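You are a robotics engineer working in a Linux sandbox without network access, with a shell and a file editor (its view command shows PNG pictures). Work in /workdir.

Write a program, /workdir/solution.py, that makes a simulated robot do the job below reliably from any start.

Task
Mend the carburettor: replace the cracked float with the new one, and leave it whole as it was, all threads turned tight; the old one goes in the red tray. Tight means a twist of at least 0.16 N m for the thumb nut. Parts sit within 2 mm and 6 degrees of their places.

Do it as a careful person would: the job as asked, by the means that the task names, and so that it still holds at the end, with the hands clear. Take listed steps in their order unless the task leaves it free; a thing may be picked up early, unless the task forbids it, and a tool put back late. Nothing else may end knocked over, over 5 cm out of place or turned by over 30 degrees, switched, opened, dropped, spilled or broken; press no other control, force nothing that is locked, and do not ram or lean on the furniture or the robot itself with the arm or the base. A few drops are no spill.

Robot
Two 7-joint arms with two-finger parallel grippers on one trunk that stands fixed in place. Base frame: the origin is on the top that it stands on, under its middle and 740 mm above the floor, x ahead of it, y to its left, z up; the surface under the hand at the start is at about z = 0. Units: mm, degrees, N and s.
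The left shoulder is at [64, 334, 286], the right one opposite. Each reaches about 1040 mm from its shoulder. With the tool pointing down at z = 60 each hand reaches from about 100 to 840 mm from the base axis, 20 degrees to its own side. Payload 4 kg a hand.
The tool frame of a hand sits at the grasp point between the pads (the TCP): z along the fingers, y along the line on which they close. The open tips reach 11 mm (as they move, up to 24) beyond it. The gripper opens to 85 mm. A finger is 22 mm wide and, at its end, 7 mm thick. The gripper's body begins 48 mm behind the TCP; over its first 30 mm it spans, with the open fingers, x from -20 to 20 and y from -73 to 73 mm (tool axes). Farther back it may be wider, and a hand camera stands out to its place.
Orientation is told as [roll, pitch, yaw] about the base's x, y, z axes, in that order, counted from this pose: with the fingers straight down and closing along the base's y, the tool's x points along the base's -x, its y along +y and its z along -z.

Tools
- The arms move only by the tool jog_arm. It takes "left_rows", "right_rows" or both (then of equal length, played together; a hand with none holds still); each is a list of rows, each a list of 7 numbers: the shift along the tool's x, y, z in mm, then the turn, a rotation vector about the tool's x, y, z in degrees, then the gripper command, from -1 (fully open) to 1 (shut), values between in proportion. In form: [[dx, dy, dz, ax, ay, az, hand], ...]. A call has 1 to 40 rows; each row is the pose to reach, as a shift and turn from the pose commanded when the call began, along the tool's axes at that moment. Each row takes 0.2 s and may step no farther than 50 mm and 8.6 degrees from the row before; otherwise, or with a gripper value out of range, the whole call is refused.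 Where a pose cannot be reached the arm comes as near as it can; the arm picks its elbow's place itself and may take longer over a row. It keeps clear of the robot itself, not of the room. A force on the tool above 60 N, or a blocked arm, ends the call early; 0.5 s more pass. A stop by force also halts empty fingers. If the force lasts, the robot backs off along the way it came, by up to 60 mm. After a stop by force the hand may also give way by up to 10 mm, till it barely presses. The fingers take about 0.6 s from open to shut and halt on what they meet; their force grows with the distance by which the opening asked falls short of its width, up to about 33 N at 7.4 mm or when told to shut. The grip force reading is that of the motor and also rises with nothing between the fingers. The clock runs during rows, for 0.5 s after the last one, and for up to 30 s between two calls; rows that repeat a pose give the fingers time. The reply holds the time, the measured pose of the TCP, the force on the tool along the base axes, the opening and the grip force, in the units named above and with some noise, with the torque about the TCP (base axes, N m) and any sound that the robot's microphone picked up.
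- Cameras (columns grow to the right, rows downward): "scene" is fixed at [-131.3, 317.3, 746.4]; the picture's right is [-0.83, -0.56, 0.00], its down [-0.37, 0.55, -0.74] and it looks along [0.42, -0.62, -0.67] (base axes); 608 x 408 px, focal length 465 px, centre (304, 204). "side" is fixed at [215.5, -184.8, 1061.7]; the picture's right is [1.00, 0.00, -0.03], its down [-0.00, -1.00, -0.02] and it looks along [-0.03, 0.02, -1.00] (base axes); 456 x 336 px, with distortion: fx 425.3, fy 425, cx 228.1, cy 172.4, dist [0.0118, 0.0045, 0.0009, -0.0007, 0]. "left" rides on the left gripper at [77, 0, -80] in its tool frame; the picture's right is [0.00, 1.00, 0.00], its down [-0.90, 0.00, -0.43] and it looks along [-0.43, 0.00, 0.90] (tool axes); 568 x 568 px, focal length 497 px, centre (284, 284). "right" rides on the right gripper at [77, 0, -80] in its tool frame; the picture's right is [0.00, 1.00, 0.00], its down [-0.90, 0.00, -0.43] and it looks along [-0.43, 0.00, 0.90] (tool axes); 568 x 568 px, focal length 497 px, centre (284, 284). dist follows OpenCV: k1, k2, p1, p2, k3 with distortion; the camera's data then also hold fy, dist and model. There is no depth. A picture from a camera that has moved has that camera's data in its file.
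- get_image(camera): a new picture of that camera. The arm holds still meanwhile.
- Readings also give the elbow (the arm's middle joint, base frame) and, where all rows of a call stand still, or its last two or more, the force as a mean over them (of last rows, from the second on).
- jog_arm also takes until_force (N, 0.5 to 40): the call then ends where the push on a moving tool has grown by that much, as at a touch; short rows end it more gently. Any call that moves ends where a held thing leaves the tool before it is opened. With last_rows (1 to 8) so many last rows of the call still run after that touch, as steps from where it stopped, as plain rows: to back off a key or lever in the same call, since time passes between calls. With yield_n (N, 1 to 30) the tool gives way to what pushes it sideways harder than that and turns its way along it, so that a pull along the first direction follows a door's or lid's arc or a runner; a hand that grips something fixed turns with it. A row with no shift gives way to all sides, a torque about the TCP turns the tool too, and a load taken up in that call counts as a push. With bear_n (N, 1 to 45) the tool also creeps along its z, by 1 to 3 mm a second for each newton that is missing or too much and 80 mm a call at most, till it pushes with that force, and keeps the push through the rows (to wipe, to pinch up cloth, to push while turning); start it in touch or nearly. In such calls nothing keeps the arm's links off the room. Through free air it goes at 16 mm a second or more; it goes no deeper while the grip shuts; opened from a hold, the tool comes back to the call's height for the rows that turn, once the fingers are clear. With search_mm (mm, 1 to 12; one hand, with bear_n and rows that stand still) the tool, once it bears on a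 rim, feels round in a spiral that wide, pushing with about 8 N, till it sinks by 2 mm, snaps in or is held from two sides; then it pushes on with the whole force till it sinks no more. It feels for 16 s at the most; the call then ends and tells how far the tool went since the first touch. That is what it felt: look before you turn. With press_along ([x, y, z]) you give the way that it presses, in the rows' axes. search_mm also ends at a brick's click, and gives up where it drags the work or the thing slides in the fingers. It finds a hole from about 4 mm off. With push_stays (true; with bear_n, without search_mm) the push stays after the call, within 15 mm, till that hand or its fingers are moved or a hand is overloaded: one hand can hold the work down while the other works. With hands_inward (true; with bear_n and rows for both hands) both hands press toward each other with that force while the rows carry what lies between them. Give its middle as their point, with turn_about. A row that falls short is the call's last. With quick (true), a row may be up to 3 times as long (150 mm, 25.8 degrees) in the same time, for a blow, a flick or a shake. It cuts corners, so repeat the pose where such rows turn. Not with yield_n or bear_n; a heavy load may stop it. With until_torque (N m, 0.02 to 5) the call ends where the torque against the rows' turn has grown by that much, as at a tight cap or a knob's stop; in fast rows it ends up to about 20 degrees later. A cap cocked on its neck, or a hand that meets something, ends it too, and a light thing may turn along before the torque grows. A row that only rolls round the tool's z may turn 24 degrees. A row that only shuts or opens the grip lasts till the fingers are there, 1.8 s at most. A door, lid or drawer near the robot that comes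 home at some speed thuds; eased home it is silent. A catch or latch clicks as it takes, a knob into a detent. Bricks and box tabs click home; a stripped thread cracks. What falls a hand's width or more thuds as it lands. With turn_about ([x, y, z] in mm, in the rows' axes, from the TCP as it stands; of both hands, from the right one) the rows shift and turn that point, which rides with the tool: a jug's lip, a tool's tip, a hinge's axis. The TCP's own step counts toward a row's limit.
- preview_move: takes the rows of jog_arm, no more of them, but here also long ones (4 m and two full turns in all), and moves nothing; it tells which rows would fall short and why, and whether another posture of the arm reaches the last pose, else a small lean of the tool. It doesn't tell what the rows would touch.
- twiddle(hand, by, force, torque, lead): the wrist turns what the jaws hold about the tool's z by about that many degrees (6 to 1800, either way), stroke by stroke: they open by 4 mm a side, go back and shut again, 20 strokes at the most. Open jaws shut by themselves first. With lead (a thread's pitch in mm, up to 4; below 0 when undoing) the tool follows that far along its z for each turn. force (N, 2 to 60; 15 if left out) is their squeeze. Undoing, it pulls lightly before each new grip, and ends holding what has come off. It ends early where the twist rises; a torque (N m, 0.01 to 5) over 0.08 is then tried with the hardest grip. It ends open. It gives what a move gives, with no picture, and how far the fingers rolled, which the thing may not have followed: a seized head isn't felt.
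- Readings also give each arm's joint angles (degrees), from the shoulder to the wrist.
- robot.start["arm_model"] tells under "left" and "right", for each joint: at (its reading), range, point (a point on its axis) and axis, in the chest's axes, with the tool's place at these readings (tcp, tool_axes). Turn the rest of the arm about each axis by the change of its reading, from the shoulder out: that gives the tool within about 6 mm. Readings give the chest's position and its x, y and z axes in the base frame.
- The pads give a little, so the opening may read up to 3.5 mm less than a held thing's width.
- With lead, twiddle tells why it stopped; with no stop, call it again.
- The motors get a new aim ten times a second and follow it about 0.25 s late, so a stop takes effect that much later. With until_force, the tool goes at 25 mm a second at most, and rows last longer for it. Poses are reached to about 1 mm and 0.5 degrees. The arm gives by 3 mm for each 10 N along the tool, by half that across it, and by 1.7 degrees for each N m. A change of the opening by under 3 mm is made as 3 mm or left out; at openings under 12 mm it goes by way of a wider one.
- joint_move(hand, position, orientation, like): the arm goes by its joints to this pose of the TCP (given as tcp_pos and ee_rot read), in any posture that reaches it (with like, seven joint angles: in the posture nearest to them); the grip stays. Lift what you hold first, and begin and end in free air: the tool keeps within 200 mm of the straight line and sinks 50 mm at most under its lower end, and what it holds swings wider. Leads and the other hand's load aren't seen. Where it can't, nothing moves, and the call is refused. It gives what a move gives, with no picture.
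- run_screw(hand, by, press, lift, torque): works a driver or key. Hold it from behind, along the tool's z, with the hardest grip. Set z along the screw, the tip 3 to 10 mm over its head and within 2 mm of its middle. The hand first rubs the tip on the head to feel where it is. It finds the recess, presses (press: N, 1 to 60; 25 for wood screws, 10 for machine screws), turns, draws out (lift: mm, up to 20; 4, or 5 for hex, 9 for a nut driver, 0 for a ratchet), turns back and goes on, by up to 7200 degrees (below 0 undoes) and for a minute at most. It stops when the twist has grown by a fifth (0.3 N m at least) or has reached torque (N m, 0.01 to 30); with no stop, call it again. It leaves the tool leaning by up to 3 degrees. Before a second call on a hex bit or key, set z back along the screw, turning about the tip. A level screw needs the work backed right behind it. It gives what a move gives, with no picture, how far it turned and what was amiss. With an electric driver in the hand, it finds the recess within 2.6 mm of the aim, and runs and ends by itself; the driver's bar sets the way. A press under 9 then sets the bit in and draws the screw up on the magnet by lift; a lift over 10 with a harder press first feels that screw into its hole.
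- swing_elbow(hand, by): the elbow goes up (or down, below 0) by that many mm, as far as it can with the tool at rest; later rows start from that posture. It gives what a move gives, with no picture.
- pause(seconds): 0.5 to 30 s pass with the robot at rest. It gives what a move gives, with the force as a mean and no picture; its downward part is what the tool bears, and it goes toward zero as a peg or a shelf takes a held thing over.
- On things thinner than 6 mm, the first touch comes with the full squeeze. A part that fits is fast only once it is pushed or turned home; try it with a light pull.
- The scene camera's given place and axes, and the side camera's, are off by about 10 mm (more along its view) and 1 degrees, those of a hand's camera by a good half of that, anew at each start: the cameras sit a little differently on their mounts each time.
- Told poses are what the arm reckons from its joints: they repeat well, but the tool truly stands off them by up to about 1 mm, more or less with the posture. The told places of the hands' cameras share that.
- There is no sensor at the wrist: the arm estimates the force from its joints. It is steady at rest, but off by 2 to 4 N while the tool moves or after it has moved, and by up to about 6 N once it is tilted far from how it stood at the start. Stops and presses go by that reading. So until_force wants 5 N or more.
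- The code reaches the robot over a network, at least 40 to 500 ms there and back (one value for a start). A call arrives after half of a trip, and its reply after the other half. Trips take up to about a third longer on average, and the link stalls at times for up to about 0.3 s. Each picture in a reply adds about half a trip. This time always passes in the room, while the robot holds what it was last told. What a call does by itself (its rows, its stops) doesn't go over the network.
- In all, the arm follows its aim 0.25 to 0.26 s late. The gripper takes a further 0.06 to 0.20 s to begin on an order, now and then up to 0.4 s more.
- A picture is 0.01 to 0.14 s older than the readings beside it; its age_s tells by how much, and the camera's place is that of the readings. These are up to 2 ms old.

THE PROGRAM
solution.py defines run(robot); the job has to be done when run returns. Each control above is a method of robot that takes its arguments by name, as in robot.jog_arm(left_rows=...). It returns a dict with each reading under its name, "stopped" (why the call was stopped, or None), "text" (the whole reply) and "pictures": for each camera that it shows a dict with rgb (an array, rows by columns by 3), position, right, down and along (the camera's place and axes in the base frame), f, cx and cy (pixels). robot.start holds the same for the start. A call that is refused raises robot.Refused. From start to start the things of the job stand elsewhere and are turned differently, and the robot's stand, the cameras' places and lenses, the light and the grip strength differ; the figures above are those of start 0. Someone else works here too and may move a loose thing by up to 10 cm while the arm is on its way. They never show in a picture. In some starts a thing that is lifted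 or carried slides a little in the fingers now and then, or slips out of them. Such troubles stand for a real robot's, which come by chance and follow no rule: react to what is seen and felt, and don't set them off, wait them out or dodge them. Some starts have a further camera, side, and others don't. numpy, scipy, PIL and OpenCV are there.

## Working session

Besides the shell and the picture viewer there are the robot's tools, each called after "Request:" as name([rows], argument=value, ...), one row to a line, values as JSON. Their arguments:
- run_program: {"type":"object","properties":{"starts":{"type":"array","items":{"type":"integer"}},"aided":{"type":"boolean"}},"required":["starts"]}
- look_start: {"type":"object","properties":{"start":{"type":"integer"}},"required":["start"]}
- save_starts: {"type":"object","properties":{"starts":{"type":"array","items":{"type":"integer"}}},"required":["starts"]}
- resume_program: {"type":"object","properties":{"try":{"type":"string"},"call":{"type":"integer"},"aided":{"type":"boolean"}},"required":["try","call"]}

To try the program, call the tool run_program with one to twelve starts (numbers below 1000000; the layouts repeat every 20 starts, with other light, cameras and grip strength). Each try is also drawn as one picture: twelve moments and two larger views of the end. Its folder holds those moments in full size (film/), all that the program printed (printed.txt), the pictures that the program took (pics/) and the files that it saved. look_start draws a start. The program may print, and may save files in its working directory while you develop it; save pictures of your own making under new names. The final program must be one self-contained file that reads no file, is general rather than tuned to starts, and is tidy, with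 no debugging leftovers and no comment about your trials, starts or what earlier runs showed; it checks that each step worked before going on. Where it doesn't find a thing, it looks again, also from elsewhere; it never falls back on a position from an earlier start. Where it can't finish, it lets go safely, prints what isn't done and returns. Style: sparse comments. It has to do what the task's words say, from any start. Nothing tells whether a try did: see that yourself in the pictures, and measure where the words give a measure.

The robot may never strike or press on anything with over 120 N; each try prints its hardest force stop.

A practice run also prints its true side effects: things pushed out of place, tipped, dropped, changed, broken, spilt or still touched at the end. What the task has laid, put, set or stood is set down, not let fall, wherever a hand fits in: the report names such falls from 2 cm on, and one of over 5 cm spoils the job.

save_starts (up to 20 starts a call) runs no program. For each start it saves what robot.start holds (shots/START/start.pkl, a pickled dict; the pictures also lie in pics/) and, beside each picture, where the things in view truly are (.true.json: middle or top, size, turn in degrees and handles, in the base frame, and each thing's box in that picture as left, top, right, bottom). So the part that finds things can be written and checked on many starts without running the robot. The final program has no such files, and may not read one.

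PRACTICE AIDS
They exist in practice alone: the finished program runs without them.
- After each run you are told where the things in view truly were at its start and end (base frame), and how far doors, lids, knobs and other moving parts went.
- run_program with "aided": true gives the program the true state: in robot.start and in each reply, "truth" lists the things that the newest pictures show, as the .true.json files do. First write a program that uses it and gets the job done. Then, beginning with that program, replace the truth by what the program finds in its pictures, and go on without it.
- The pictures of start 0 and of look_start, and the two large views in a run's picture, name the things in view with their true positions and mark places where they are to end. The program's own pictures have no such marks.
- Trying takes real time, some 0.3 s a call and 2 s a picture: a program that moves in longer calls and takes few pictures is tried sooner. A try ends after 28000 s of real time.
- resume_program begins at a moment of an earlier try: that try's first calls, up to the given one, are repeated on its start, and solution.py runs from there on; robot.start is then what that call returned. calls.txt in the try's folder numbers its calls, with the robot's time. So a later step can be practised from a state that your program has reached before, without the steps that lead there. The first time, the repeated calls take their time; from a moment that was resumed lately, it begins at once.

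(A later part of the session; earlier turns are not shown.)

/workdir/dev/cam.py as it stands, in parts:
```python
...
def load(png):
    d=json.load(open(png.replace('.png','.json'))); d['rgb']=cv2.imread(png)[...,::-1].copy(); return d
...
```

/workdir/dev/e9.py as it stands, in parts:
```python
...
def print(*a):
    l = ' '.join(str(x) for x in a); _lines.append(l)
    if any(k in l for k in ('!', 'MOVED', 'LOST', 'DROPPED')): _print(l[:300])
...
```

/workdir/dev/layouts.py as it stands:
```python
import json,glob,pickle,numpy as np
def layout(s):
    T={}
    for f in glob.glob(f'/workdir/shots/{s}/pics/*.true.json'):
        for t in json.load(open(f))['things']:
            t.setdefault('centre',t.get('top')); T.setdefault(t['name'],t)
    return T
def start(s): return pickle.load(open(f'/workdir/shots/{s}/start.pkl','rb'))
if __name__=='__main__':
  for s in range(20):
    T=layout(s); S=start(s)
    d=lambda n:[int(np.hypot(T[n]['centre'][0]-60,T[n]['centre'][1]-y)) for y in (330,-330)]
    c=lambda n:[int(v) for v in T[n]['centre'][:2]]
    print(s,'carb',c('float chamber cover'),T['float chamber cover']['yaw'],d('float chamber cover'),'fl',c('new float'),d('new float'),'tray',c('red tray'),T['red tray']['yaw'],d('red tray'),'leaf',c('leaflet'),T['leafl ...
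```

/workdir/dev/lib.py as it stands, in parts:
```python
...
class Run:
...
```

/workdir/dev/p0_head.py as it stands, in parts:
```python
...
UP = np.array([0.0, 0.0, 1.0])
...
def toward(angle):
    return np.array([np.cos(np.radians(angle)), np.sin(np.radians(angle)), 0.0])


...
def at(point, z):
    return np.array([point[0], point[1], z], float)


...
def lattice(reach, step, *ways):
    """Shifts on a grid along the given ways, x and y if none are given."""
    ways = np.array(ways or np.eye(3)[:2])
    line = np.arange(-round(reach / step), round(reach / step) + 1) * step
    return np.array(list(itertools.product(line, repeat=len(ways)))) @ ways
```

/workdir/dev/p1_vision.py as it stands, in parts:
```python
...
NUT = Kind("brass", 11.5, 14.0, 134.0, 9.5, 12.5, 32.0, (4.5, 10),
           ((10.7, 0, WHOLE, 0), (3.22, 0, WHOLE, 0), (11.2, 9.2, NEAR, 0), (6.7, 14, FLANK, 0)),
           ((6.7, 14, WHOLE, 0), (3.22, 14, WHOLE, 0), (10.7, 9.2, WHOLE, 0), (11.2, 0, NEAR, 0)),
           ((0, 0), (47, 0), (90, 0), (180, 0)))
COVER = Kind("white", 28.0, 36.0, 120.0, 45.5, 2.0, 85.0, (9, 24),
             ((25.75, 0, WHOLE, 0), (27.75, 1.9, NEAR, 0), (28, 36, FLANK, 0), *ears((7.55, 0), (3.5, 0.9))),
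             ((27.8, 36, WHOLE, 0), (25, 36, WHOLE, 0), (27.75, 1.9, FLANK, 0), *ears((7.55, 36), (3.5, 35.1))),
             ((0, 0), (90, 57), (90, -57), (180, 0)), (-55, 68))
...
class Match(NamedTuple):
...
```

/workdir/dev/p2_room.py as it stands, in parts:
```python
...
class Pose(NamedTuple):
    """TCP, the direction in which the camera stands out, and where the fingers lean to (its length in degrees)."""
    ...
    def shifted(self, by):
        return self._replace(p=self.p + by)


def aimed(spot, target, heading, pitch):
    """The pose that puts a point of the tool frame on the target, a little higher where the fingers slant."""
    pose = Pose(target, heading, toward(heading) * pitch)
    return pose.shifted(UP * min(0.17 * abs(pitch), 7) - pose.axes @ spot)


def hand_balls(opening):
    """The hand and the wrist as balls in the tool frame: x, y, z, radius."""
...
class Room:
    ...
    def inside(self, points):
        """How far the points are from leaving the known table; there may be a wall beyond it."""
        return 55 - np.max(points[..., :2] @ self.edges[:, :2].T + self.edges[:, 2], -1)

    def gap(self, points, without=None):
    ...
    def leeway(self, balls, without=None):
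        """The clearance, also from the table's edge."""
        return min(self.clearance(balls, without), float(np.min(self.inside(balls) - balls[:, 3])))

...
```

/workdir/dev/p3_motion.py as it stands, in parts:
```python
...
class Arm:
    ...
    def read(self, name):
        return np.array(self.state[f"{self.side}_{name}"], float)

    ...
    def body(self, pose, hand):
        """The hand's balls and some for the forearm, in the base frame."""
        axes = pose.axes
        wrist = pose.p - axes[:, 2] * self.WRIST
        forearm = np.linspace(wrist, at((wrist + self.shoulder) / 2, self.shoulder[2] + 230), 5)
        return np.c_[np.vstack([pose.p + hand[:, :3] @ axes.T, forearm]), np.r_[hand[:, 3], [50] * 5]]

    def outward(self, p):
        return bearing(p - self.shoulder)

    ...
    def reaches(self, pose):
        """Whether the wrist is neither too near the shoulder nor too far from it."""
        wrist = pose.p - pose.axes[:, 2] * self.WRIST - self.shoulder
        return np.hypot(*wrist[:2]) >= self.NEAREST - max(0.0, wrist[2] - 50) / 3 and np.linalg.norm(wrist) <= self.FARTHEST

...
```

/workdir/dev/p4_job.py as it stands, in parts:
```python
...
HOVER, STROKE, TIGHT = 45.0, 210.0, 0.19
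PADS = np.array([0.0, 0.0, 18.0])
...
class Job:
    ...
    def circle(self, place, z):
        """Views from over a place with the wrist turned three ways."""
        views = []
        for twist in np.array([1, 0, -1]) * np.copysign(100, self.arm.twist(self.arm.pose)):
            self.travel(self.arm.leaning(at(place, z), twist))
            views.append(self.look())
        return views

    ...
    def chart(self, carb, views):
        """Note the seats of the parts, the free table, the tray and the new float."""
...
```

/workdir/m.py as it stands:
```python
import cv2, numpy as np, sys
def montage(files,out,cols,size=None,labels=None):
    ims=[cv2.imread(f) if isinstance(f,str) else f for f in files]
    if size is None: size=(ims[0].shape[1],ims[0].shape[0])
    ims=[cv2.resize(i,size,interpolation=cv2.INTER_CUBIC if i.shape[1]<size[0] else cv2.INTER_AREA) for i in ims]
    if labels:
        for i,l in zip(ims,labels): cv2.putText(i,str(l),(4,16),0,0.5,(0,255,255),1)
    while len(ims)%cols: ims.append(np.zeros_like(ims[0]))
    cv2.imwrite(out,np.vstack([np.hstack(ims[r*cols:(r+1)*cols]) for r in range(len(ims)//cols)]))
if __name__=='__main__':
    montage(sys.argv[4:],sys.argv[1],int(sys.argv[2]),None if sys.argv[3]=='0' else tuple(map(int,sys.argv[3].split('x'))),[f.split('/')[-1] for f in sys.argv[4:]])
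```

```bash
cd /workdir && python - <<'EOF'
import pickle, numpy as np
np.set_printoptions(precision=1,suppress=True,linewidth=200)
for s in (7,9,12,13,16):
    D=pickle.load(open(f'runs/020_start{s}/log.pkl','rb')); S=D['start']
    print('==',s,[ (k,S[k]) for k in S if 'tcp' in k or 'joint' in k or 'ee_rot' in k])
    for e in D['log'][-6:]:
        o=e['out']
        if e['call']=='jog_arm':
            side='left' if 'left_rows' in e['kw'] else 'right'
            print(e['n'],side,len(e['kw'][side+'_rows']),o[side+'_tcp_pos'],o[side+'_ee_rot'],o[side+'_joint angles'],o[side+'_elbow'])
EOF
```

```text
== 7 [('left_tcp_pos', [456.9, 51.0, 402.7]), ('left_ee_rot', [0.0, 0.0, 0.0]), ('left_joint angles', [30.6, 24.7, -8.0, 57.5, 3.3, 97.9, 142.6]), ('right_tcp_pos', [311.3, -210.6, 407.2]), ('right_ee_rot', [0.2, 0.0, 0.1]), ('right_joint angles', [83.3, -10.1, 48.0, 94.1, 7.3, 92.6, 144.6])]
1 left 11 [329.9, 352.9, 430.3] [-0.1, 0.0, 45.0] [5.7, -6.1, 9.4, 89.5, 0.9, 96.4, 138.6] [17.1, 340.1, 704.0]
2 right 1 [311.2, -210.7, 407.2] [0.2, 0.0, 0.1] [83.3, -10.1, 47.9, 94.1, 7.3, 92.6, 144.6] [59.0, -398.9, 700.9]
3 right 3 [311.2, -211.0, 452.0] [0.2, 0.0, 0.1] [82.9, -9.0, 47.7, 85.3, 6.6, 100.6, 145.7] [59.9, -392.0, 702.1]
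== 9 [('left_tcp_pos', [348.9, 141.4, 405.0]), ('left_ee_rot', [0.1, 0.0, 0.0]), ('left_joint angles', [12.1, 5.3, -23.5, 83.5, 2.2, 91.7, 144.7]), ('right_tcp_pos', [350.8, -136.7, 375.7]), ('right_ee_rot', [0.1, -0.1, 0.1]), ('right_joint angles', [11.2, 5.9, -25.0, 88.3, 2.5, 86.3, 143.9])]
1 right 8 [327.5, -353.8, 429.9] [0.4, 0.1, -45.1] [-9.4, -6.0, -3.1, 89.6, -0.7, 96.2, 141.1] [14.9, -328.0, 704.0]
2 left 1 [349.0, 141.4, 404.9] [0.1, 0.0, 0.0] [12.1, 5.3, -23.4, 83.5, 2.2, 91.7, 144.7] [97.0, 328.1, 705.0]
3 left 3 [348.6, 140.8, 450.1] [0.1, 0.0, 0.0] [12.7, 6.0, -23.6, 74.5, 2.5, 100.1, 144.3] [101.0, 326.9, 705.1]
== 12 [('left_tcp_pos', [458.9, -29.8, 390.1]), ('left_ee_rot', [0.0, 0.0, 0.0]), ('left_joint angles', [44.0, 32.8, 5.0, 46.1, -2.8, 101.2, 139.6]), ('right_tcp_pos', [327.7, -322.0, 400.4]), ('right_ee_rot', [0.0, 0.0, 0.0]), ('right_joint angles', [92.1, -25.3, 57.4, 96.6, 21.3, 97.1, 145.4])]
1 left 13 [328.4, 354.0, 430.3] [0.0, 0.0, 47.0] [19.7, -6.9, 21.2, 89.9, 2.5, 96.6, 134.6] [15.7, 352.0, 704.0]
2 right 1 [327.7, -322.0, 400.3] [0.0, 0.0, 0.0] [92.1, -25.2, 57.4, 96.6, 21.3, 97.1, 145.4] [75.0, -504.0, 669.0]
3 right 3 [327.6, -322.6, 445.8] [0.0, 0.0, 0.0] [92.7, -23.5, 56.8, 87.8, 20.2, 104.6, 147.2] [76.0, -492.1, 674.0]
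== 13 [('left_tcp_pos', [435.5, 147.8, 327.7]), ('left_ee_rot', [-0.1, -0.1, 0.1]), ('left_joint angles', [-12.6, 23.8, -57.4, 84.0, 20.0, 82.9, 134.9]), ('right_tcp_pos', [432.5, -156.9, 355.6]), ('right_ee_rot', [0.1, 0.0, 0.0]), ('right_joint angles', [-7.1, 18.4, -45.0, 81.0, 12.9, 85.8, 142.7])]
10 left 1 [451.1, 38.6, 309.7] [0.0, -0.2, -117.0] [38.0, 24.8, 2.6, 74.0, -1.3, 81.2, -98.5] [203.0, 225.1, 668.1]
13 left 12 [330.0, 353.4, 429.8] [0.0, 0.1, -75.0] [17.9, -6.6, 19.6, 89.8, 2.4, 96.4, -103.2] [17.9, 350.2, 703.9]
14 right 1 [328.2, -353.4, 429.3] [-0.1, -0.1, -45.0] [-34.3, -5.8, -24.8, 88.9, -2.3, 96.4, 144.3] [18.9, -309.1, 704.0]
15 right 3 [328.0, -353.0, 475.1] [-0.1, -0.1, -45.0] [-33.4, -4.6, -24.6, 79.5, -1.9, 104.7, 143.4] [26.1, -315.2, 705.0]
== 16 [('left_tcp_pos', [537.5, 81.2, 335.1]), ('left_ee_rot', [0.0, 0.0, 0.0]), ('left_joint angles', [15.5, 34.4, -25.2, 56.7, 13.9, 91.6, 143.6]), ('right_tcp_pos', [357.4, -288.8, 370.4]), ('right_ee_rot', [-0.1, -0.1, 0.1]), ('right_joint angles', [111.8, -30.4, 66.2, 98.1, 27.8, 94.6, 133.6])]
23 right 1 [273.3, -49.8, 204.9] [0.1, -0.1, -27.6] [175.4, -48.2, 83.7, 113.8, 49.2, 78.8, 44.9] [369.1, -343.8, 571.1]
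24 right 1 [273.3, -49.8, 204.9] [0.1, -0.1, -27.6] [175.4, -48.2, 83.7, 113.8, 49.2, 78.8, 44.9] [369.1, -343.8, 571.1]
25 right 8 [272.7, -43.8, 205.9] [0.2, 0.2, -25.7] [175.4, -38.8, 93.3, 113.0, 41.6, 70.0, 56.5] [318.9, -339.0, 618.0]
26 right 8 [274.2, -43.3, 205.7] [0.2, 0.2, -25.7] [175.4, -39.0, 93.4, 112.8, 41.8, 70.1, 56.6] [320.0, -339.2, 617.1]
27 right 4 [274.1, -43.5, 300.7] [0.3, -0.3, -25.7] [170.2, -32.9, 84.7, 101.2, 33.3, 83.3, 63.5] [282.0, -356.9, 643.1]
```

```bash
cd /workdir && python - <<'EOF'
import sys; sys.path[:0]=['dev']
from layouts import *
np.set_printoptions(precision=0,suppress=True,linewidth=200)
for s in range(20):
    S=start(s)
    print(s,*(f"{a[0]} {np.array(S[a+'_tcp_pos'])} {np.array(S[a+'_joint angles'])} E{np.array(S[a+'_elbow'])}" for a in ('left','right')))
print(S['arm_model']['right'])
EOF
python - <<'EOF'
import pickle, numpy as np, glob
np.set_printoptions(precision=0,suppress=True,linewidth=200)
for p in sorted(glob.glob('/workdir/runs/020_*'))+['/workdir/runs/019_start3']:
    D=pickle.load(open(f'{p}/log.pkl','rb'))
    if not D['cal']: continue
    side=D['cal']['side']
    J=np.array([e['out'][side+'_joint angles'] for e in D['log'][3:] if e['call']=='jog_arm']); E=np.array([e['out'][side+'_elbow'] for e in D['log'][3:] if e['call']=='jog_arm'])
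    print(p[-8:],side,J.min(0),J.max(0),'mast gap',np.hypot(E[:,0],E[:,1]).min().round())
EOF
```

```text
0 l [456. -52. 368.] [ 47.  35.   8.  47.  -4.  99. 139.] E[228. 159. 631.] r [ 426. -600.  306.] [ -23.   21.   20.   82.   -7.   78. -137.] E[ 196. -395.  679.]
1 l [460.  -1. 393.] [ 35.  30. -10.  50.   5. 100. 138.] E[236. 213. 650.] r [ 427. -646.  322.] [ -29.   24.   19.   73.   -8.   83. -132.] E[ 211. -420.  668.]
2 l [538.  83. 307.] [ 12.  35. -30.  62.  17.  87. 141.] E[296. 285. 631.] r [ 438. -448.  355.] [  27.   16.   60.   86.  -14.   86. -147.] E[ 171. -283.  689.]
3 l [459.  23. 405.] [ 36.  28.  -4.  52.   2. 100. 141.] E[221. 222. 659.] r [ 430. -457.  348.] [  25.   14.   57.   88.  -12.   84. -147.] E[ 164. -291.  692.]
4 l [439. 138. 342.] [  6.  18. -30.  81.   9.  84. 145.] E[188. 323. 687.] r [ 423. -178.  328.] [-18.  20. -56.  88.  16.  81. 141.] E[ 186. -380.  684.]
5 l [540. -66. 303.] [ 35.  48. -16.  34.  12.  98. 136.] E[320. 154. 566.] r [ 424. -599.  338.] [ -18.   20.   28.   78.  -10.   84. -134.] E[ 200. -381.  679.]
6 l [436. 147. 340.] [  4.  17. -31.  82.   9.  83. 146.] E[181. 329. 689.] r [ 428. -169.  370.] [ -0.  15. -32.  80.   8.  87. 149.] E[ 164. -337.  694.]
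7 l [457.  51. 403.] [ 31.  25.  -8.  58.   3.  98. 143.] E[214. 245. 668.] r [ 311. -211.  407.] [ 83. -10.  48.  94.   7.  93. 145.] E[  59. -399.  701.]
8 l [541. -44. 280.] [ 31.  46. -18.  44.  13.  91. 136.] E[320. 179. 580.] r [ 412. -427.  394.] [  34.   10.   60.   84.   -8.   91. -154.] E[ 127. -296.  700.]
9 l [349. 141. 405.] [ 12.   5. -24.  84.   2.  92. 145.] E[ 97. 328. 705.] r [ 351. -137.  376.] [ 11.   6. -25.  88.   2.  86. 144.] E[ 101. -328.  705.]
10 l [457. -46. 409.] [ 44.  36.   4.  37.  -2. 107. 138.] E[240. 161. 627.] r [ 435. -549.  319.] [  -8.   18.   32.   84.  -10.   80. -140.] E[ 194. -355.  684.]
11 l [357. 120. 378.] [ 16.   8. -23.  86.   3.  87. 141.] E[115. 321. 703.] r [ 423. -179.  308.] [-15.  19. -51.  91.  15.  77. 142.] E[ 185. -372.  686.]
12 l [459. -30. 390.] [ 44.  33.   5.  46.  -3. 101. 140.] E[228. 175. 639.] r [ 328. -322.  400.] [ 92. -25.  57.  97.  21.  97. 145.] E[  75. -504.  669.]
13 l [436. 148. 328.] [-13.  24. -57.  84.  20.  83. 135.] E[219. 374. 673.] r [ 432. -157.  356.] [ -7.  18. -45.  81.  13.  86. 143.] E[ 187. -353.  687.]
14 l [351. 134. 394.] [ 13.   6. -24.  85.   2.  90. 144.] E[102. 327. 705.] r [ 421. -186.  377.] [-19.  17. -56.  81.  14.  89. 144.] E[ 170. -377.  689.]
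15 l [543. -16. 279.] [ 29.  43. -16.  50.  11.  88. 139.] E[311. 196. 596.] r [ 358. -514.  356.] [  -5.    5.   30.   93.   -3.   83. -145.] E[ 100. -340.  705.]
16 l [538.  81. 335.] [ 16.  34. -25.  57.  14.  92. 144.] E[288. 273. 635.] r [ 357. -289.  370.] [112. -30.  66.  98.  28.  95. 134.] E[ 146. -519.  652.]
17 l [460. -13. 373.] [ 35.  31. -12.  53.   6.  96. 136.] E[241. 211. 646.] r [ 355. -293.  364.] [111. -31.  65. 100.  28.  94. 133.] E[ 146. -527.  648.]
18 l [542. -39. 304.] [ 34.  45. -11.  40.   8.  95. 139.] E[309. 170. 585.] r [ 429. -414.  397.] [  36.   13.   64.   82.  -11.   92. -153.] E[ 145. -279.  695.]
19 l [356. 123. 401.] [ 12.   8. -28.  82.   4.  91. 141.] E[115. 325. 703.] r [ 358. -115.  371.] [ 16.   8. -23.  86.   3.  86. 141.] E[ 119. -319.  702.]
{'at': [16.31, 8.53, -22.9, 86.19, 3.31, 85.92, 140.82], 'range': [[-175.0, 175.0], [-126.0, 126.0], [-175.0, 175.0], [2.0, 145.0], [-175.0, 175.0], [-117.0, 117.0], [-175.0, 175.0]], 'point': [[60.0, -330.0, -128.3], [61.5, -335.2, 0.0], [93.2, -332.5, 208.1], [119.2, -318.8, 416.5], [276.3, -182.4, 402.2], [358.0, -115.5, 394.7], [358.0, -115.3, 227.2]], 'axis': [[0.0, 0.0, 1.0], [-0.2808, 0.9598, 0.0], [-0.1424, -0.0416, -0.9889], [-0.628, 0.7761, 0.0577], [-0.7728, -0.6306, 0.0706], [-0.6322, 0.7748, 0.0001], [-0.0003, -0.0004, 1.0]], 'slides': [False, False, False, False, False, False, False], 'tcp': [358.0, -115.2, 85.2], 'tool_axes': [[-1.0, -0.0007, -0.0003], [-0.0007, 1.0, 0.0004], [0.0003, 0.0004, -1.0]]}
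_start10 right [ -14.    0.  -43.  103.  -19.   16. -103.] [ 65.  42.  31. 138.  43.  74. 105.] mast gap 234.0
_start15 right [ -66.   -7.  -67.   94.  -23.   15. -134.] [ 72.  79.  31. 135.  32.  89. 138.] mast gap 167.0
_start16 right [ 163.  -48.   84.  101.   12.   64. -136.] [176. -12. 108. 114.  49.  83.  86.] mast gap 366.0
_start17 right [  -0.   -2.  -40.  106.  -43.   23. -104.] [117.  43.  79. 138.  19.  74. 176.] mast gap 83.0
_start18 right [ 12.   6. -11.  96. -47.  19. -95.] [ 80.  46.  70. 137.   6.  75. 112.] mast gap 143.0
_start19 right [ 22.  34. -33.  25. -23.  32. -97.] [ 53.  71.  30. 109.  25.  94.  98.] mast gap 262.0
0_start5 right [ -20.   -3.  -44.  107.  -13.   15. -105.] [ 60.  40.  34. 137.  29.  74. 109.] mast gap 258.0
0_start8 right [ -1.  -0. -16.  91. -38.  14. -98.] [ 87.  42.  64. 139.   8.  74. 110.] mast gap 155.0
9_start3 right [ -41.   -1.  -41.  101.  -24.   13. -102.] [ 91.  41.  51. 136.  16.  74. 168.] mast gap 157.0
```

```bash
cd /workdir && cut -c1-250 runs/020_start15/notes.txt | sed -n '/> take second nut/,$p' | tail -52; cut -c1-420 runs/020_start15/notes.txt | grep chart
```

```text
 417  711.8     . gauge first nut -> True top [ 270.3 -113.1  134.9] yaw 0.0 s0.98 true [270.0, -112.0, 128.0] yaw -146.0 tilt 0
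 419  714.0     . shut kind -> True at [ 270.6 -112.5  147.8] err [0.3 0.6 0.4] tw 105 w 22.8 F [ 2.2  3.3 -0.2] g 39.0 E [ 172. -299.  690.]
 424  725.3     . gauge first nut -> True top [ 270.3 -113.1  134.4] yaw 0.0 s0.97 true [270.0, -112.0, 128.0] yaw 4.0 tilt 0
 426  727.2     . shut kind -> True at [ 270.3 -112.4  146.8] err [ 0.   0.7 -0.1] tw 105 w 22.4 F [2.1 1.9 0.9] g 39.3 E [ 173. -299.  690.]
 431  738.2     . gauge first nut -> True top [ 270.3 -113.1  133.6] yaw 0.0 s0.96 true [270.0, -112.0, 127.0] yaw 154.0 tilt 0
 433  740.3     . shut kind -> True at [ 270.3 -112.2  146.6] err [0.  0.9 0.5] tw 105 w 22.8 F [ 1.9  4.3 -0.3] g 38.9 E [ 174. -299.  690.]
 438  751.3     . gauge first nut -> True top [ 270.3 -113.1  134. ] yaw 0.0 s0.96 true [270.0, -112.0, 127.0] yaw 90.0 tilt 0
 438  751.3   < fit first nut -> True 
 438  751.3 < bring first nut f -> None 
 438  751.3 > bring second nut f
 438  751.3   > take second nut
 438  751.3     > find second nut [ 305.1 -294.4    0. ]
 439  758.1       . travel P[ 369.6 -286.7  218.8] h8 l0 p0 -> None at [ 369.1 -286.4  218.8] err [-0.5  0.3 -0. ] tw 0 w 32.4 F [ 1.1  1.1 -0.4] g 0.1 E [ 112. -332.  703.]
 442  761.7       . travel P[ 324.2 -293.3  126.5] h8 l0 p0 -> None at [ 323.5 -293.2  126.5] err [-0.7  0.1 -0. ] tw 0 w 32.4 F [1.8 1.8 1.8] g 0.0 E [ 152. -329.  697.]
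 444  762.4       . recognise [ 306.6 -294.4    0. ] F[ 304.8 -294.5    0. ] t180 s0.98
 444  762.4     < find second nut [ 305.1 -294.4    0. ] -> None top [ 304.8 -294.5    0. ] tilt 180 line None true [305.0, -294.0, 7.0] yaw -17.0 tilt 180
 445  769.3     . travel P[ 306.9 -308.5   71.6] h98 l52 p52 -> None at [ 306.7 -308.3   71.2] err [-0.2  0.2 -0.4] tw 93 w 32.4 F [ 1.   2.2 -0.2] g 0.1 E [ 199. -649.  523.]
 448  773.9     . feel 26.6 10 -> False at [ 306.3 -308.    41.2] err [-0.6  0.5  0. ] tw 93 w 32.4 F [-1.1  1.5 -0.1] g 0.3 E [ 212. -662.  495.]
 449  774.7     > find second nut [ 304.8 -294.5    0. ]
 450  781.7       . travel P[ 369.3 -286.7  218.8] h8 l0 p0 -> None at [ 368.5 -286.5  218.7] err [-0.8  0.2 -0.1] tw 0 w 32.4 F [ 1.8  1.2 -0.6] g 0.1 E [ 122. -380.  699.]
 453  785.3       . travel P[ 325.4 -293.4  126.6] h8 l0 p0 -> None at [ 324.5 -293.   126.3] err [-0.9  0.4 -0.3] tw 0 w 32.4 F [0.9 0.6 0.4] g 0.0 E [ 167. -391.  688.]
 455  786.1       . recognise [ 307.8 -294.5    0. ] F[ 305.  -294.6    0. ] t180 s0.99
 455  786.1     < find second nut [ 304.8 -294.5    0. ] -> None top [ 305.  -294.6    0. ] tilt 180 line None true [305.0, -294.0, 7.0] yaw -17.0 tilt 180
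 456  789.8     . travel P[ 317.  -292.8   73.9] h8 l42 p-42 -> None at [ 316.  -293.    73.2] err [-1.  -0.2 -0.7] tw -0 w 32.4 F [2.8 2.3 2. ] g 0.1 E [ 383. -412.  543.]
 459  794.0     . feel 28.9 10 -> False at [ 317.1 -293.2   52.6] err [ 0.1 -0.4  0. ] tw -0 w 32.4 F [2.2 1.2 3.1] g 0.3 E [ 393. -409.  530.]
 460  794.8     > find second nut [ 305.  -294.6    0. ]
 461  799.2       . travel P[ 369.5 -286.8  218.8] h8 l0 p0 -> None at [ 369.2 -286.5  218.2] err [-0.3  0.3 -0.6] tw 0 w 32.4 F [ 1.5  0.  -0.3] g 0.1 E [ 122. -376.  700.]
 464  802.8       . travel P[ 325.6 -293.4  126.5] h8 l0 p0 -> None at [ 325.1 -293.2  125.5] err [-0.5  0.2 -1. ] tw 0 w 32.4 F [1.8 1.8 0.5] g 0.1 E [ 166. -386.  689.]
 466  803.6       . recognise [ 308.  -294.6    0. ] F[ 305.  -294.6    0. ] t180 s0.95
 466  803.6     < find second nut [ 305.  -294.6    0. ] -> None top [ 305.  -294.6    0. ] tilt 180 line None true [305.0, -294.0, 7.0] yaw -17.0 tilt 180
 467  813.3     . travel P[ 318.2 -299.9   71.6] h158 l52 p52 -> None at [ 317.9 -299.9   71. ] err [-0.3 -0.  -0.6] tw 152 w 32.4 F [0.1 3.1 2.5] g 0.0 E [ 356. -612.  384.]
 470  818.2     . feel 26.6 10 -> False at [ 318.6 -299.8   50.9] err [0.4 0.1 0. ] tw 152 w 32.4 F [2.4 2.5 1.1] g 0.2 E [ 362. -611.  371.]
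 471  819.0     > find second nut [ 305.  -294.6    0. ]
 473  828.6       . travel P[ 369.5 -286.9  218.8] h8 l0 p0 -> None at [ 369.  -286.5  218.6] err [-0.5  0.4 -0.2] tw 0 w 32.4 F [1.3 0.7 0.3] g 0.0 E [ 123. -384.  698.]
 476  832.2       . travel P[ 326.6 -292.5  126.6] h8 l0 p0 -> None at [ 326.1 -292.2  126.5] err [-0.5  0.3 -0.1] tw 0 w 32.4 F [0.8 0.2 0.9] g 0.0 E [ 170. -399.  686.]
 478  833.0       . recognise [ 309.  -293.6    0. ] F[ 304.9 -294.6    0. ] t180 s0.98
 478  833.0     < find second nut [ 305.  -294.6    0. ] -> None top [ 304.9 -294.6    0. ] tilt 180 line None true [305.0, -294.0, 7.0] yaw -17.0 tilt 180
 479  839.0     . travel P[ 312.4 -304.    73.9] h-52 l42 p-42 -> None at [ 311.6 -303.    73. ] err [-0.8  1.  -0.9] tw -58 w 32.4 F [-0.1  2.2  0.5] g 0.0 E [ 290. -543.  567.]
 483  845.1     . feel 28.9 10 -> True at [ 311.8 -304.2   28.9] err [-0.6 -0.2  0. ] tw -58 w 32.4 F [1.6 1.7 1. ] g 0.7 E [ 317. -552.  535.]
 484  846.1     . settle  -> None at [ 312.6 -303.7   28.6] err [ 0.2  0.3 -0.3] tw -58 w 32.4 F [2.1 1.3 1.3] g 0.2 E [ 317. -552.  535.]
 485  847.2     . shut kind -> True at [ 311.8 -303.1   29.7] err [-0.6  0.9  0.8] tw -58 w 22.4 F [-0.2  3.7  2.9] g 38.6 E [ 317. -551.  535.]
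 485  847.2   < take second nut -> True 
 485  847.2   > fit second nut
 485  847.2     > lay_aside second nut
 485  847.2     x lay_aside second nut Trouble('there is no free place for the second nut')
 485  847.2   x fit second nut Trouble('there is no free place for the second nut')
 485  847.2 x bring second nut f Trouble('there is no free place for the second nut')
 485  847.2 > withdraw 
 485  847.2   > lay_aside second nut
 485  847.2   x lay_aside second nut Trouble('there is no free place for the second nut')
 486  851.2   . feel 23.5 6 -> False at [ 311.9 -303.1   29.7] err [-0.5  0.9  0. ] tw -58 w 22.4 F [0.8 2.6 0.4] g 39.1 E [ 317. -551.  536.]
 488  854.8 < withdraw  -> None 
  22   42.0 . chart M[ 269.8 -151.     0. ] y89 s12.00 [5] -> None mount [ -0.6  -1.  -10.4  -0.2   0.   -0.9] carb [ 269.8 -151.     0. ] shift [ -8.  -16.3   0. ] leaflet M[ 471.9 -165.5    0. ] y179 s0.80 bare 1362 right tray M[ 362.  -360.8    0. ] y100 s0.90 new [333.   87.3  18. ]
```

View /workdir/runs/020_start15/film.png

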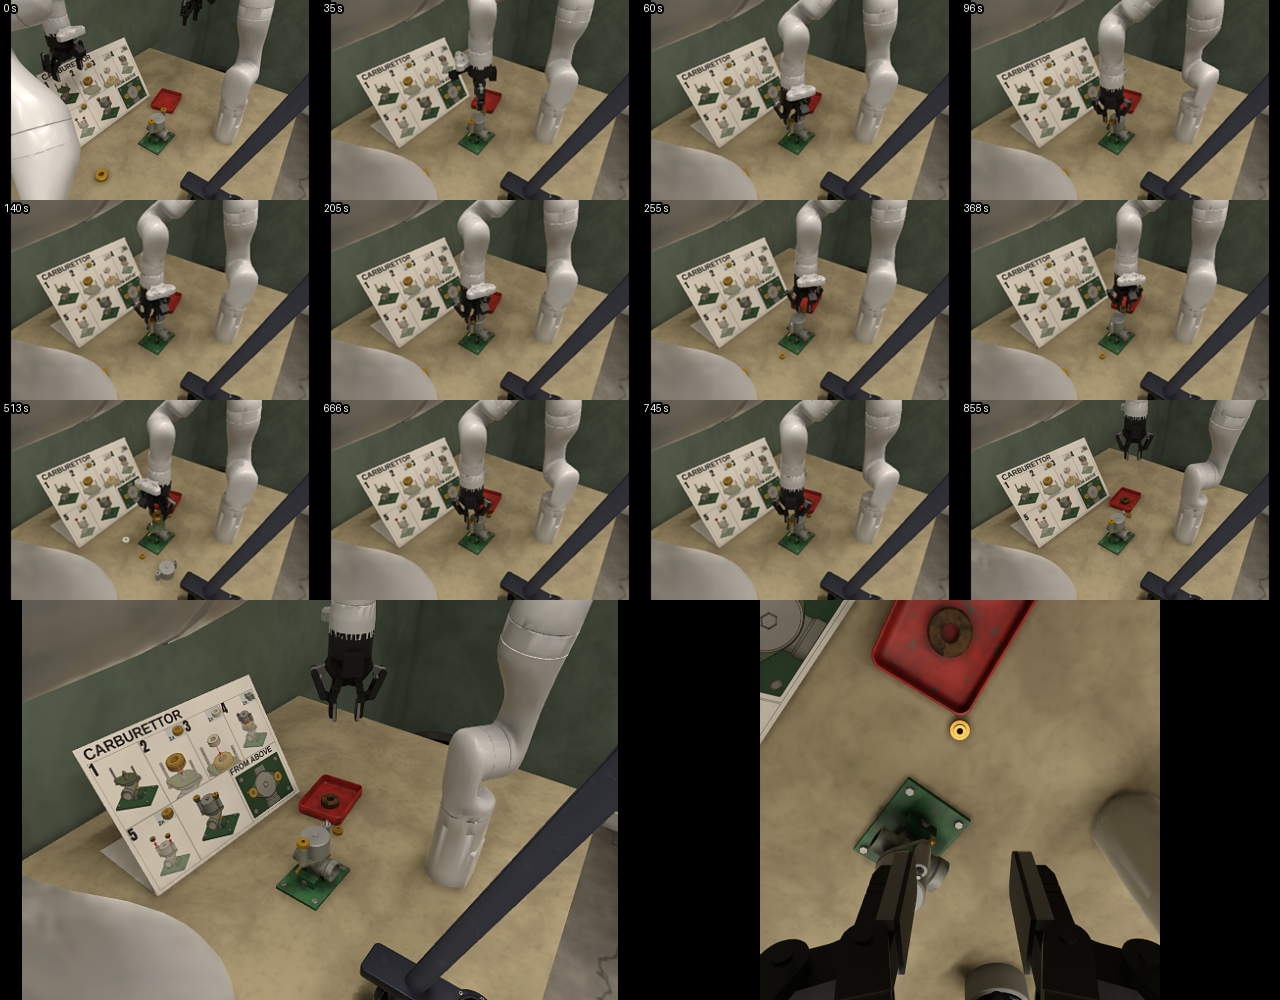

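```bash
cd /workdir && cat > dev/sim.py <<'EOF'
exec(open('/workdir/dev/lib.py').read())
from layouts import layout, start
class Fake:
    Refused=RuntimeError
    def __init__(s,n): s.start=start(n%20)
def job_from(path):
    n=int(path.split('start')[-1]); R=Run(path); c=R.cal; J=Job(Fake(n)); J.arm=[a for a in J.arms if a.side==c['side']][0]
    J.room.leaflet=Match(*c['leaflet']); J.room.bare=c['bare']; J.room.edges=ConvexHull(np.vstack([J.room.bare,J.room.stand])[:,:2]).equations
    carb=Match(*c['carb']); J.room.map=lambda v:None
    T=layout(n%20)
    import builtins
    g=globals(); keep=g['match'],g['sharpen']
    g['match']=lambda *a,**k:[Match(np.zeros(3),0,0)]; g['sharpen']=lambda *a,**k:Match(np.zeros(3),0,0)
    J.chart(carb,[]); g['match'],g['sharpen']=keep
    J.room.tray=Match(at(T['red tray']['centre'],0),T['red tray']['yaw'],1); J.new.top=at(T['new float']['centre'],18)
    return J
def draw(J,marks=(),name='x.png'):
    im=np.full((1000,1000,3),255,np.uint8); P=lambda p:(int(500-p[1]*.7),int(800-p[0]*.7))
    for p in J.room.bare: cv2.circle(im,P(p),2,(150,200,220),-1)
    G=np.array([400.,0,0])+lattice(700,5)
    for p in G[J.room.gap(G)<0]: cv2.circle(im,P(p),1,(90,90,90),-1)
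    for p in G[abs(J.room.inside(G))<3]: cv2.circle(im,P(p),1,(0,0,255),-1)
    for p,c in marks: cv2.circle(im,P(p),3,c,-1)
    cv2.imwrite(name,im)
EOF
cat > /tmp/a.py <<'EOF'
exec(open('/workdir/dev/sim.py').read())
import time
for path in sorted(glob.glob('/workdir/runs/020_*'))+['/workdir/runs/019_start3']:
    if not Run(path).cal: continue
    J=job_from(path); arm=J.arm
    for kind in (NUT,COVER):
        hand=hand_balls(kind.opening); places=J.room.bare[J.room.gap(J.room.bare)>kind.extent+35]; marks=[]; cnt={}
        for place in places:
            for twist in (90,-90,0,45,-45,135,-135):
                heading,target=arm.outward(place)+twist,at(place,kind.height+kind.grip)-PADS
                if not arm.reaches(Pose(at(place,190),heading)): continue
                ok=[]
                for angle in (0,*kind.pitches):
                    q=aimed(PADS,target,heading,angle); ok.append(arm.reaches(q) and arm.reaches(q.shifted(UP*HOVER)) and J.room.leeway(arm.body(q,hand))>20)
                if all(ok): cnt[twist]=cnt.get(twist,0)+1; marks.append((place,(0,160,0)))
        print(path[-8:],kind.colour,len(places),cnt)
        if kind is NUT and path.endswith('15'): draw(J,marks,'/tmp/x.png')
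EOF
python /tmp/a.py
```

```text
_start10 brass 1560 {90: 86, -90: 86, 45: 105, -135: 72, 135: 38, -45: 31}
_start10 white 1089 {-135: 20, 45: 37, -90: 8, 90: 3}
_start15 brass 1189 {-135: 35, 45: 28}
_start15 white 796 {-135: 3, 45: 1}
_start16 brass 1171 {-90: 62, 90: 26, -135: 1, -45: 52, 135: 43}
_start16 white 801 {-90: 1, 135: 6, -45: 1}
_start17 brass 1384 {45: 88, -90: 67, 90: 52, -135: 42, -45: 15, 135: 10}
_start17 white 963 {45: 16, -90: 11, 90: 5}
_start18 brass 1689 {90: 89, -135: 23, -90: 128, 45: 12, -45: 18, 135: 9}
_start18 white 1298 {-90: 34, 90: 32}
_start19 brass 1890 {45: 4, 90: 18, -90: 14, 135: 55, -45: 72}
_start19 white 1480 {135: 19, -45: 15}
0_start5 brass 1155 {-90: 62, 90: 50, 45: 41, -135: 25}
0_start5 white 798 {-135: 5, 45: 10, -90: 4}
0_start8 brass 1722 {90: 10, -90: 5, 45: 15, -135: 2}
0_start8 white 1199 {}
9_start3 brass 785 {90: 3, -90: 1}
9_start3 white 445 {}
```

View /tmp/x.png

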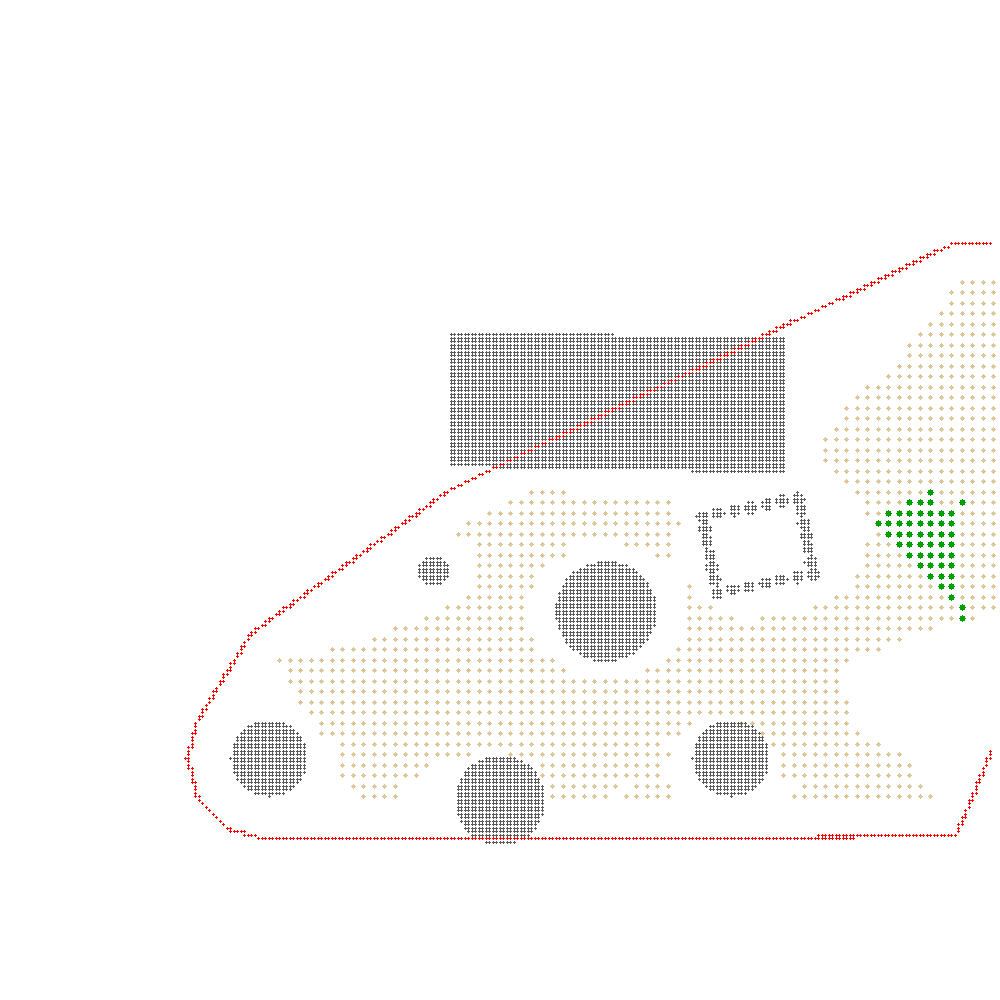

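```bash
cd /workdir && grep see_tray runs/020_start15/notes.txt | cut -c1-200; cat > /tmp/a.py <<'EOF'
exec(open('/workdir/dev/sim.py').read())
J=job_from('/workdir/runs/020_start15'); arm=J.arm; hand=hand_balls(32)
for p,h,pi,zs in (((306.9,-308.5,26.6),98,52,41.2),((317,-292.8,28.9),8,-42,52.6),((318.2,-299.9,26.6),158,52,50.9),((312.4,-304,28.9),-52,-42,28.9)):
    for z in (p[2],zs,(p[2]+zs)/2):
        q=Pose(at(p,z),h,toward(h)*pi); b=arm.body(q,hand); g=J.room.gap(b[:,:3])-b[:,3]; k=np.argmin(g)
        print(h,pi,z,round(g[k],1),hand[k] if k<len(hand) else k,b[k])
EOF
python /tmp/a.py
```

```text
 255  469.3     . see_tray view [ 362.  -360.8    0. ] -> True M[ 359.  -366.4    0. ] y100 s1.33 true [([364.0, -368.0, 14.0], -79.0)]
 262  479.4     . see_tray view [ 359.  -366.4    0. ] -> True M[ 363.  -367.6    0. ] y97 s1.58 true [([364.0, -368.0, 14.0], -79.0)]
98 52 26.6 -8.8 [-5. 20.  2.  7.] [ 326.91 -307.2    21.43    7.  ]
98 52 41.2 -6.2 [-5. 20. 16.  7.] [ 325.38 -296.28   27.41    7.  ]
98 52 33.900000000000006 -6.3 [-5. 20.  2.  7.] [ 326.91 -307.2    28.73    7.  ]
8 -42 28.9 -8.5 [ 5. 20. 16.  7.] [ 312.86 -313.58   13.66    7.  ]
8 -42 52.6 2.4 [ 5. 20. 16.  7.] [ 312.86 -313.58   37.36    7.  ]
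8 -42 40.75 -8.5 [ 5. 20. 16.  7.] [ 312.86 -313.58   25.51    7.  ]
158 52 26.6 -13.2 [  5. -20.  16.   7.] [ 296.16 -312.57   20.69    7.  ]
158 52 50.9 2.1 [ -5. -20.  16.   7.] [ 301.87 -314.87   37.11    7.  ]
158 52 38.75 -8.7 [ -5. -20.  16.   7.] [ 301.87 -314.87   24.96    7.  ]
-52 -42 28.9 -11.6 [ 5. 20. 16.  7.] [ 292.34 -310.8    13.66    7.  ]
-52 -42 28.9 -11.6 [ 5. 20. 16.  7.] [ 292.34 -310.8    13.66    7.  ]
-52 -42 28.9 -11.6 [ 5. 20. 16.  7.] [ 292.34 -310.8    13.66    7.  ]
```

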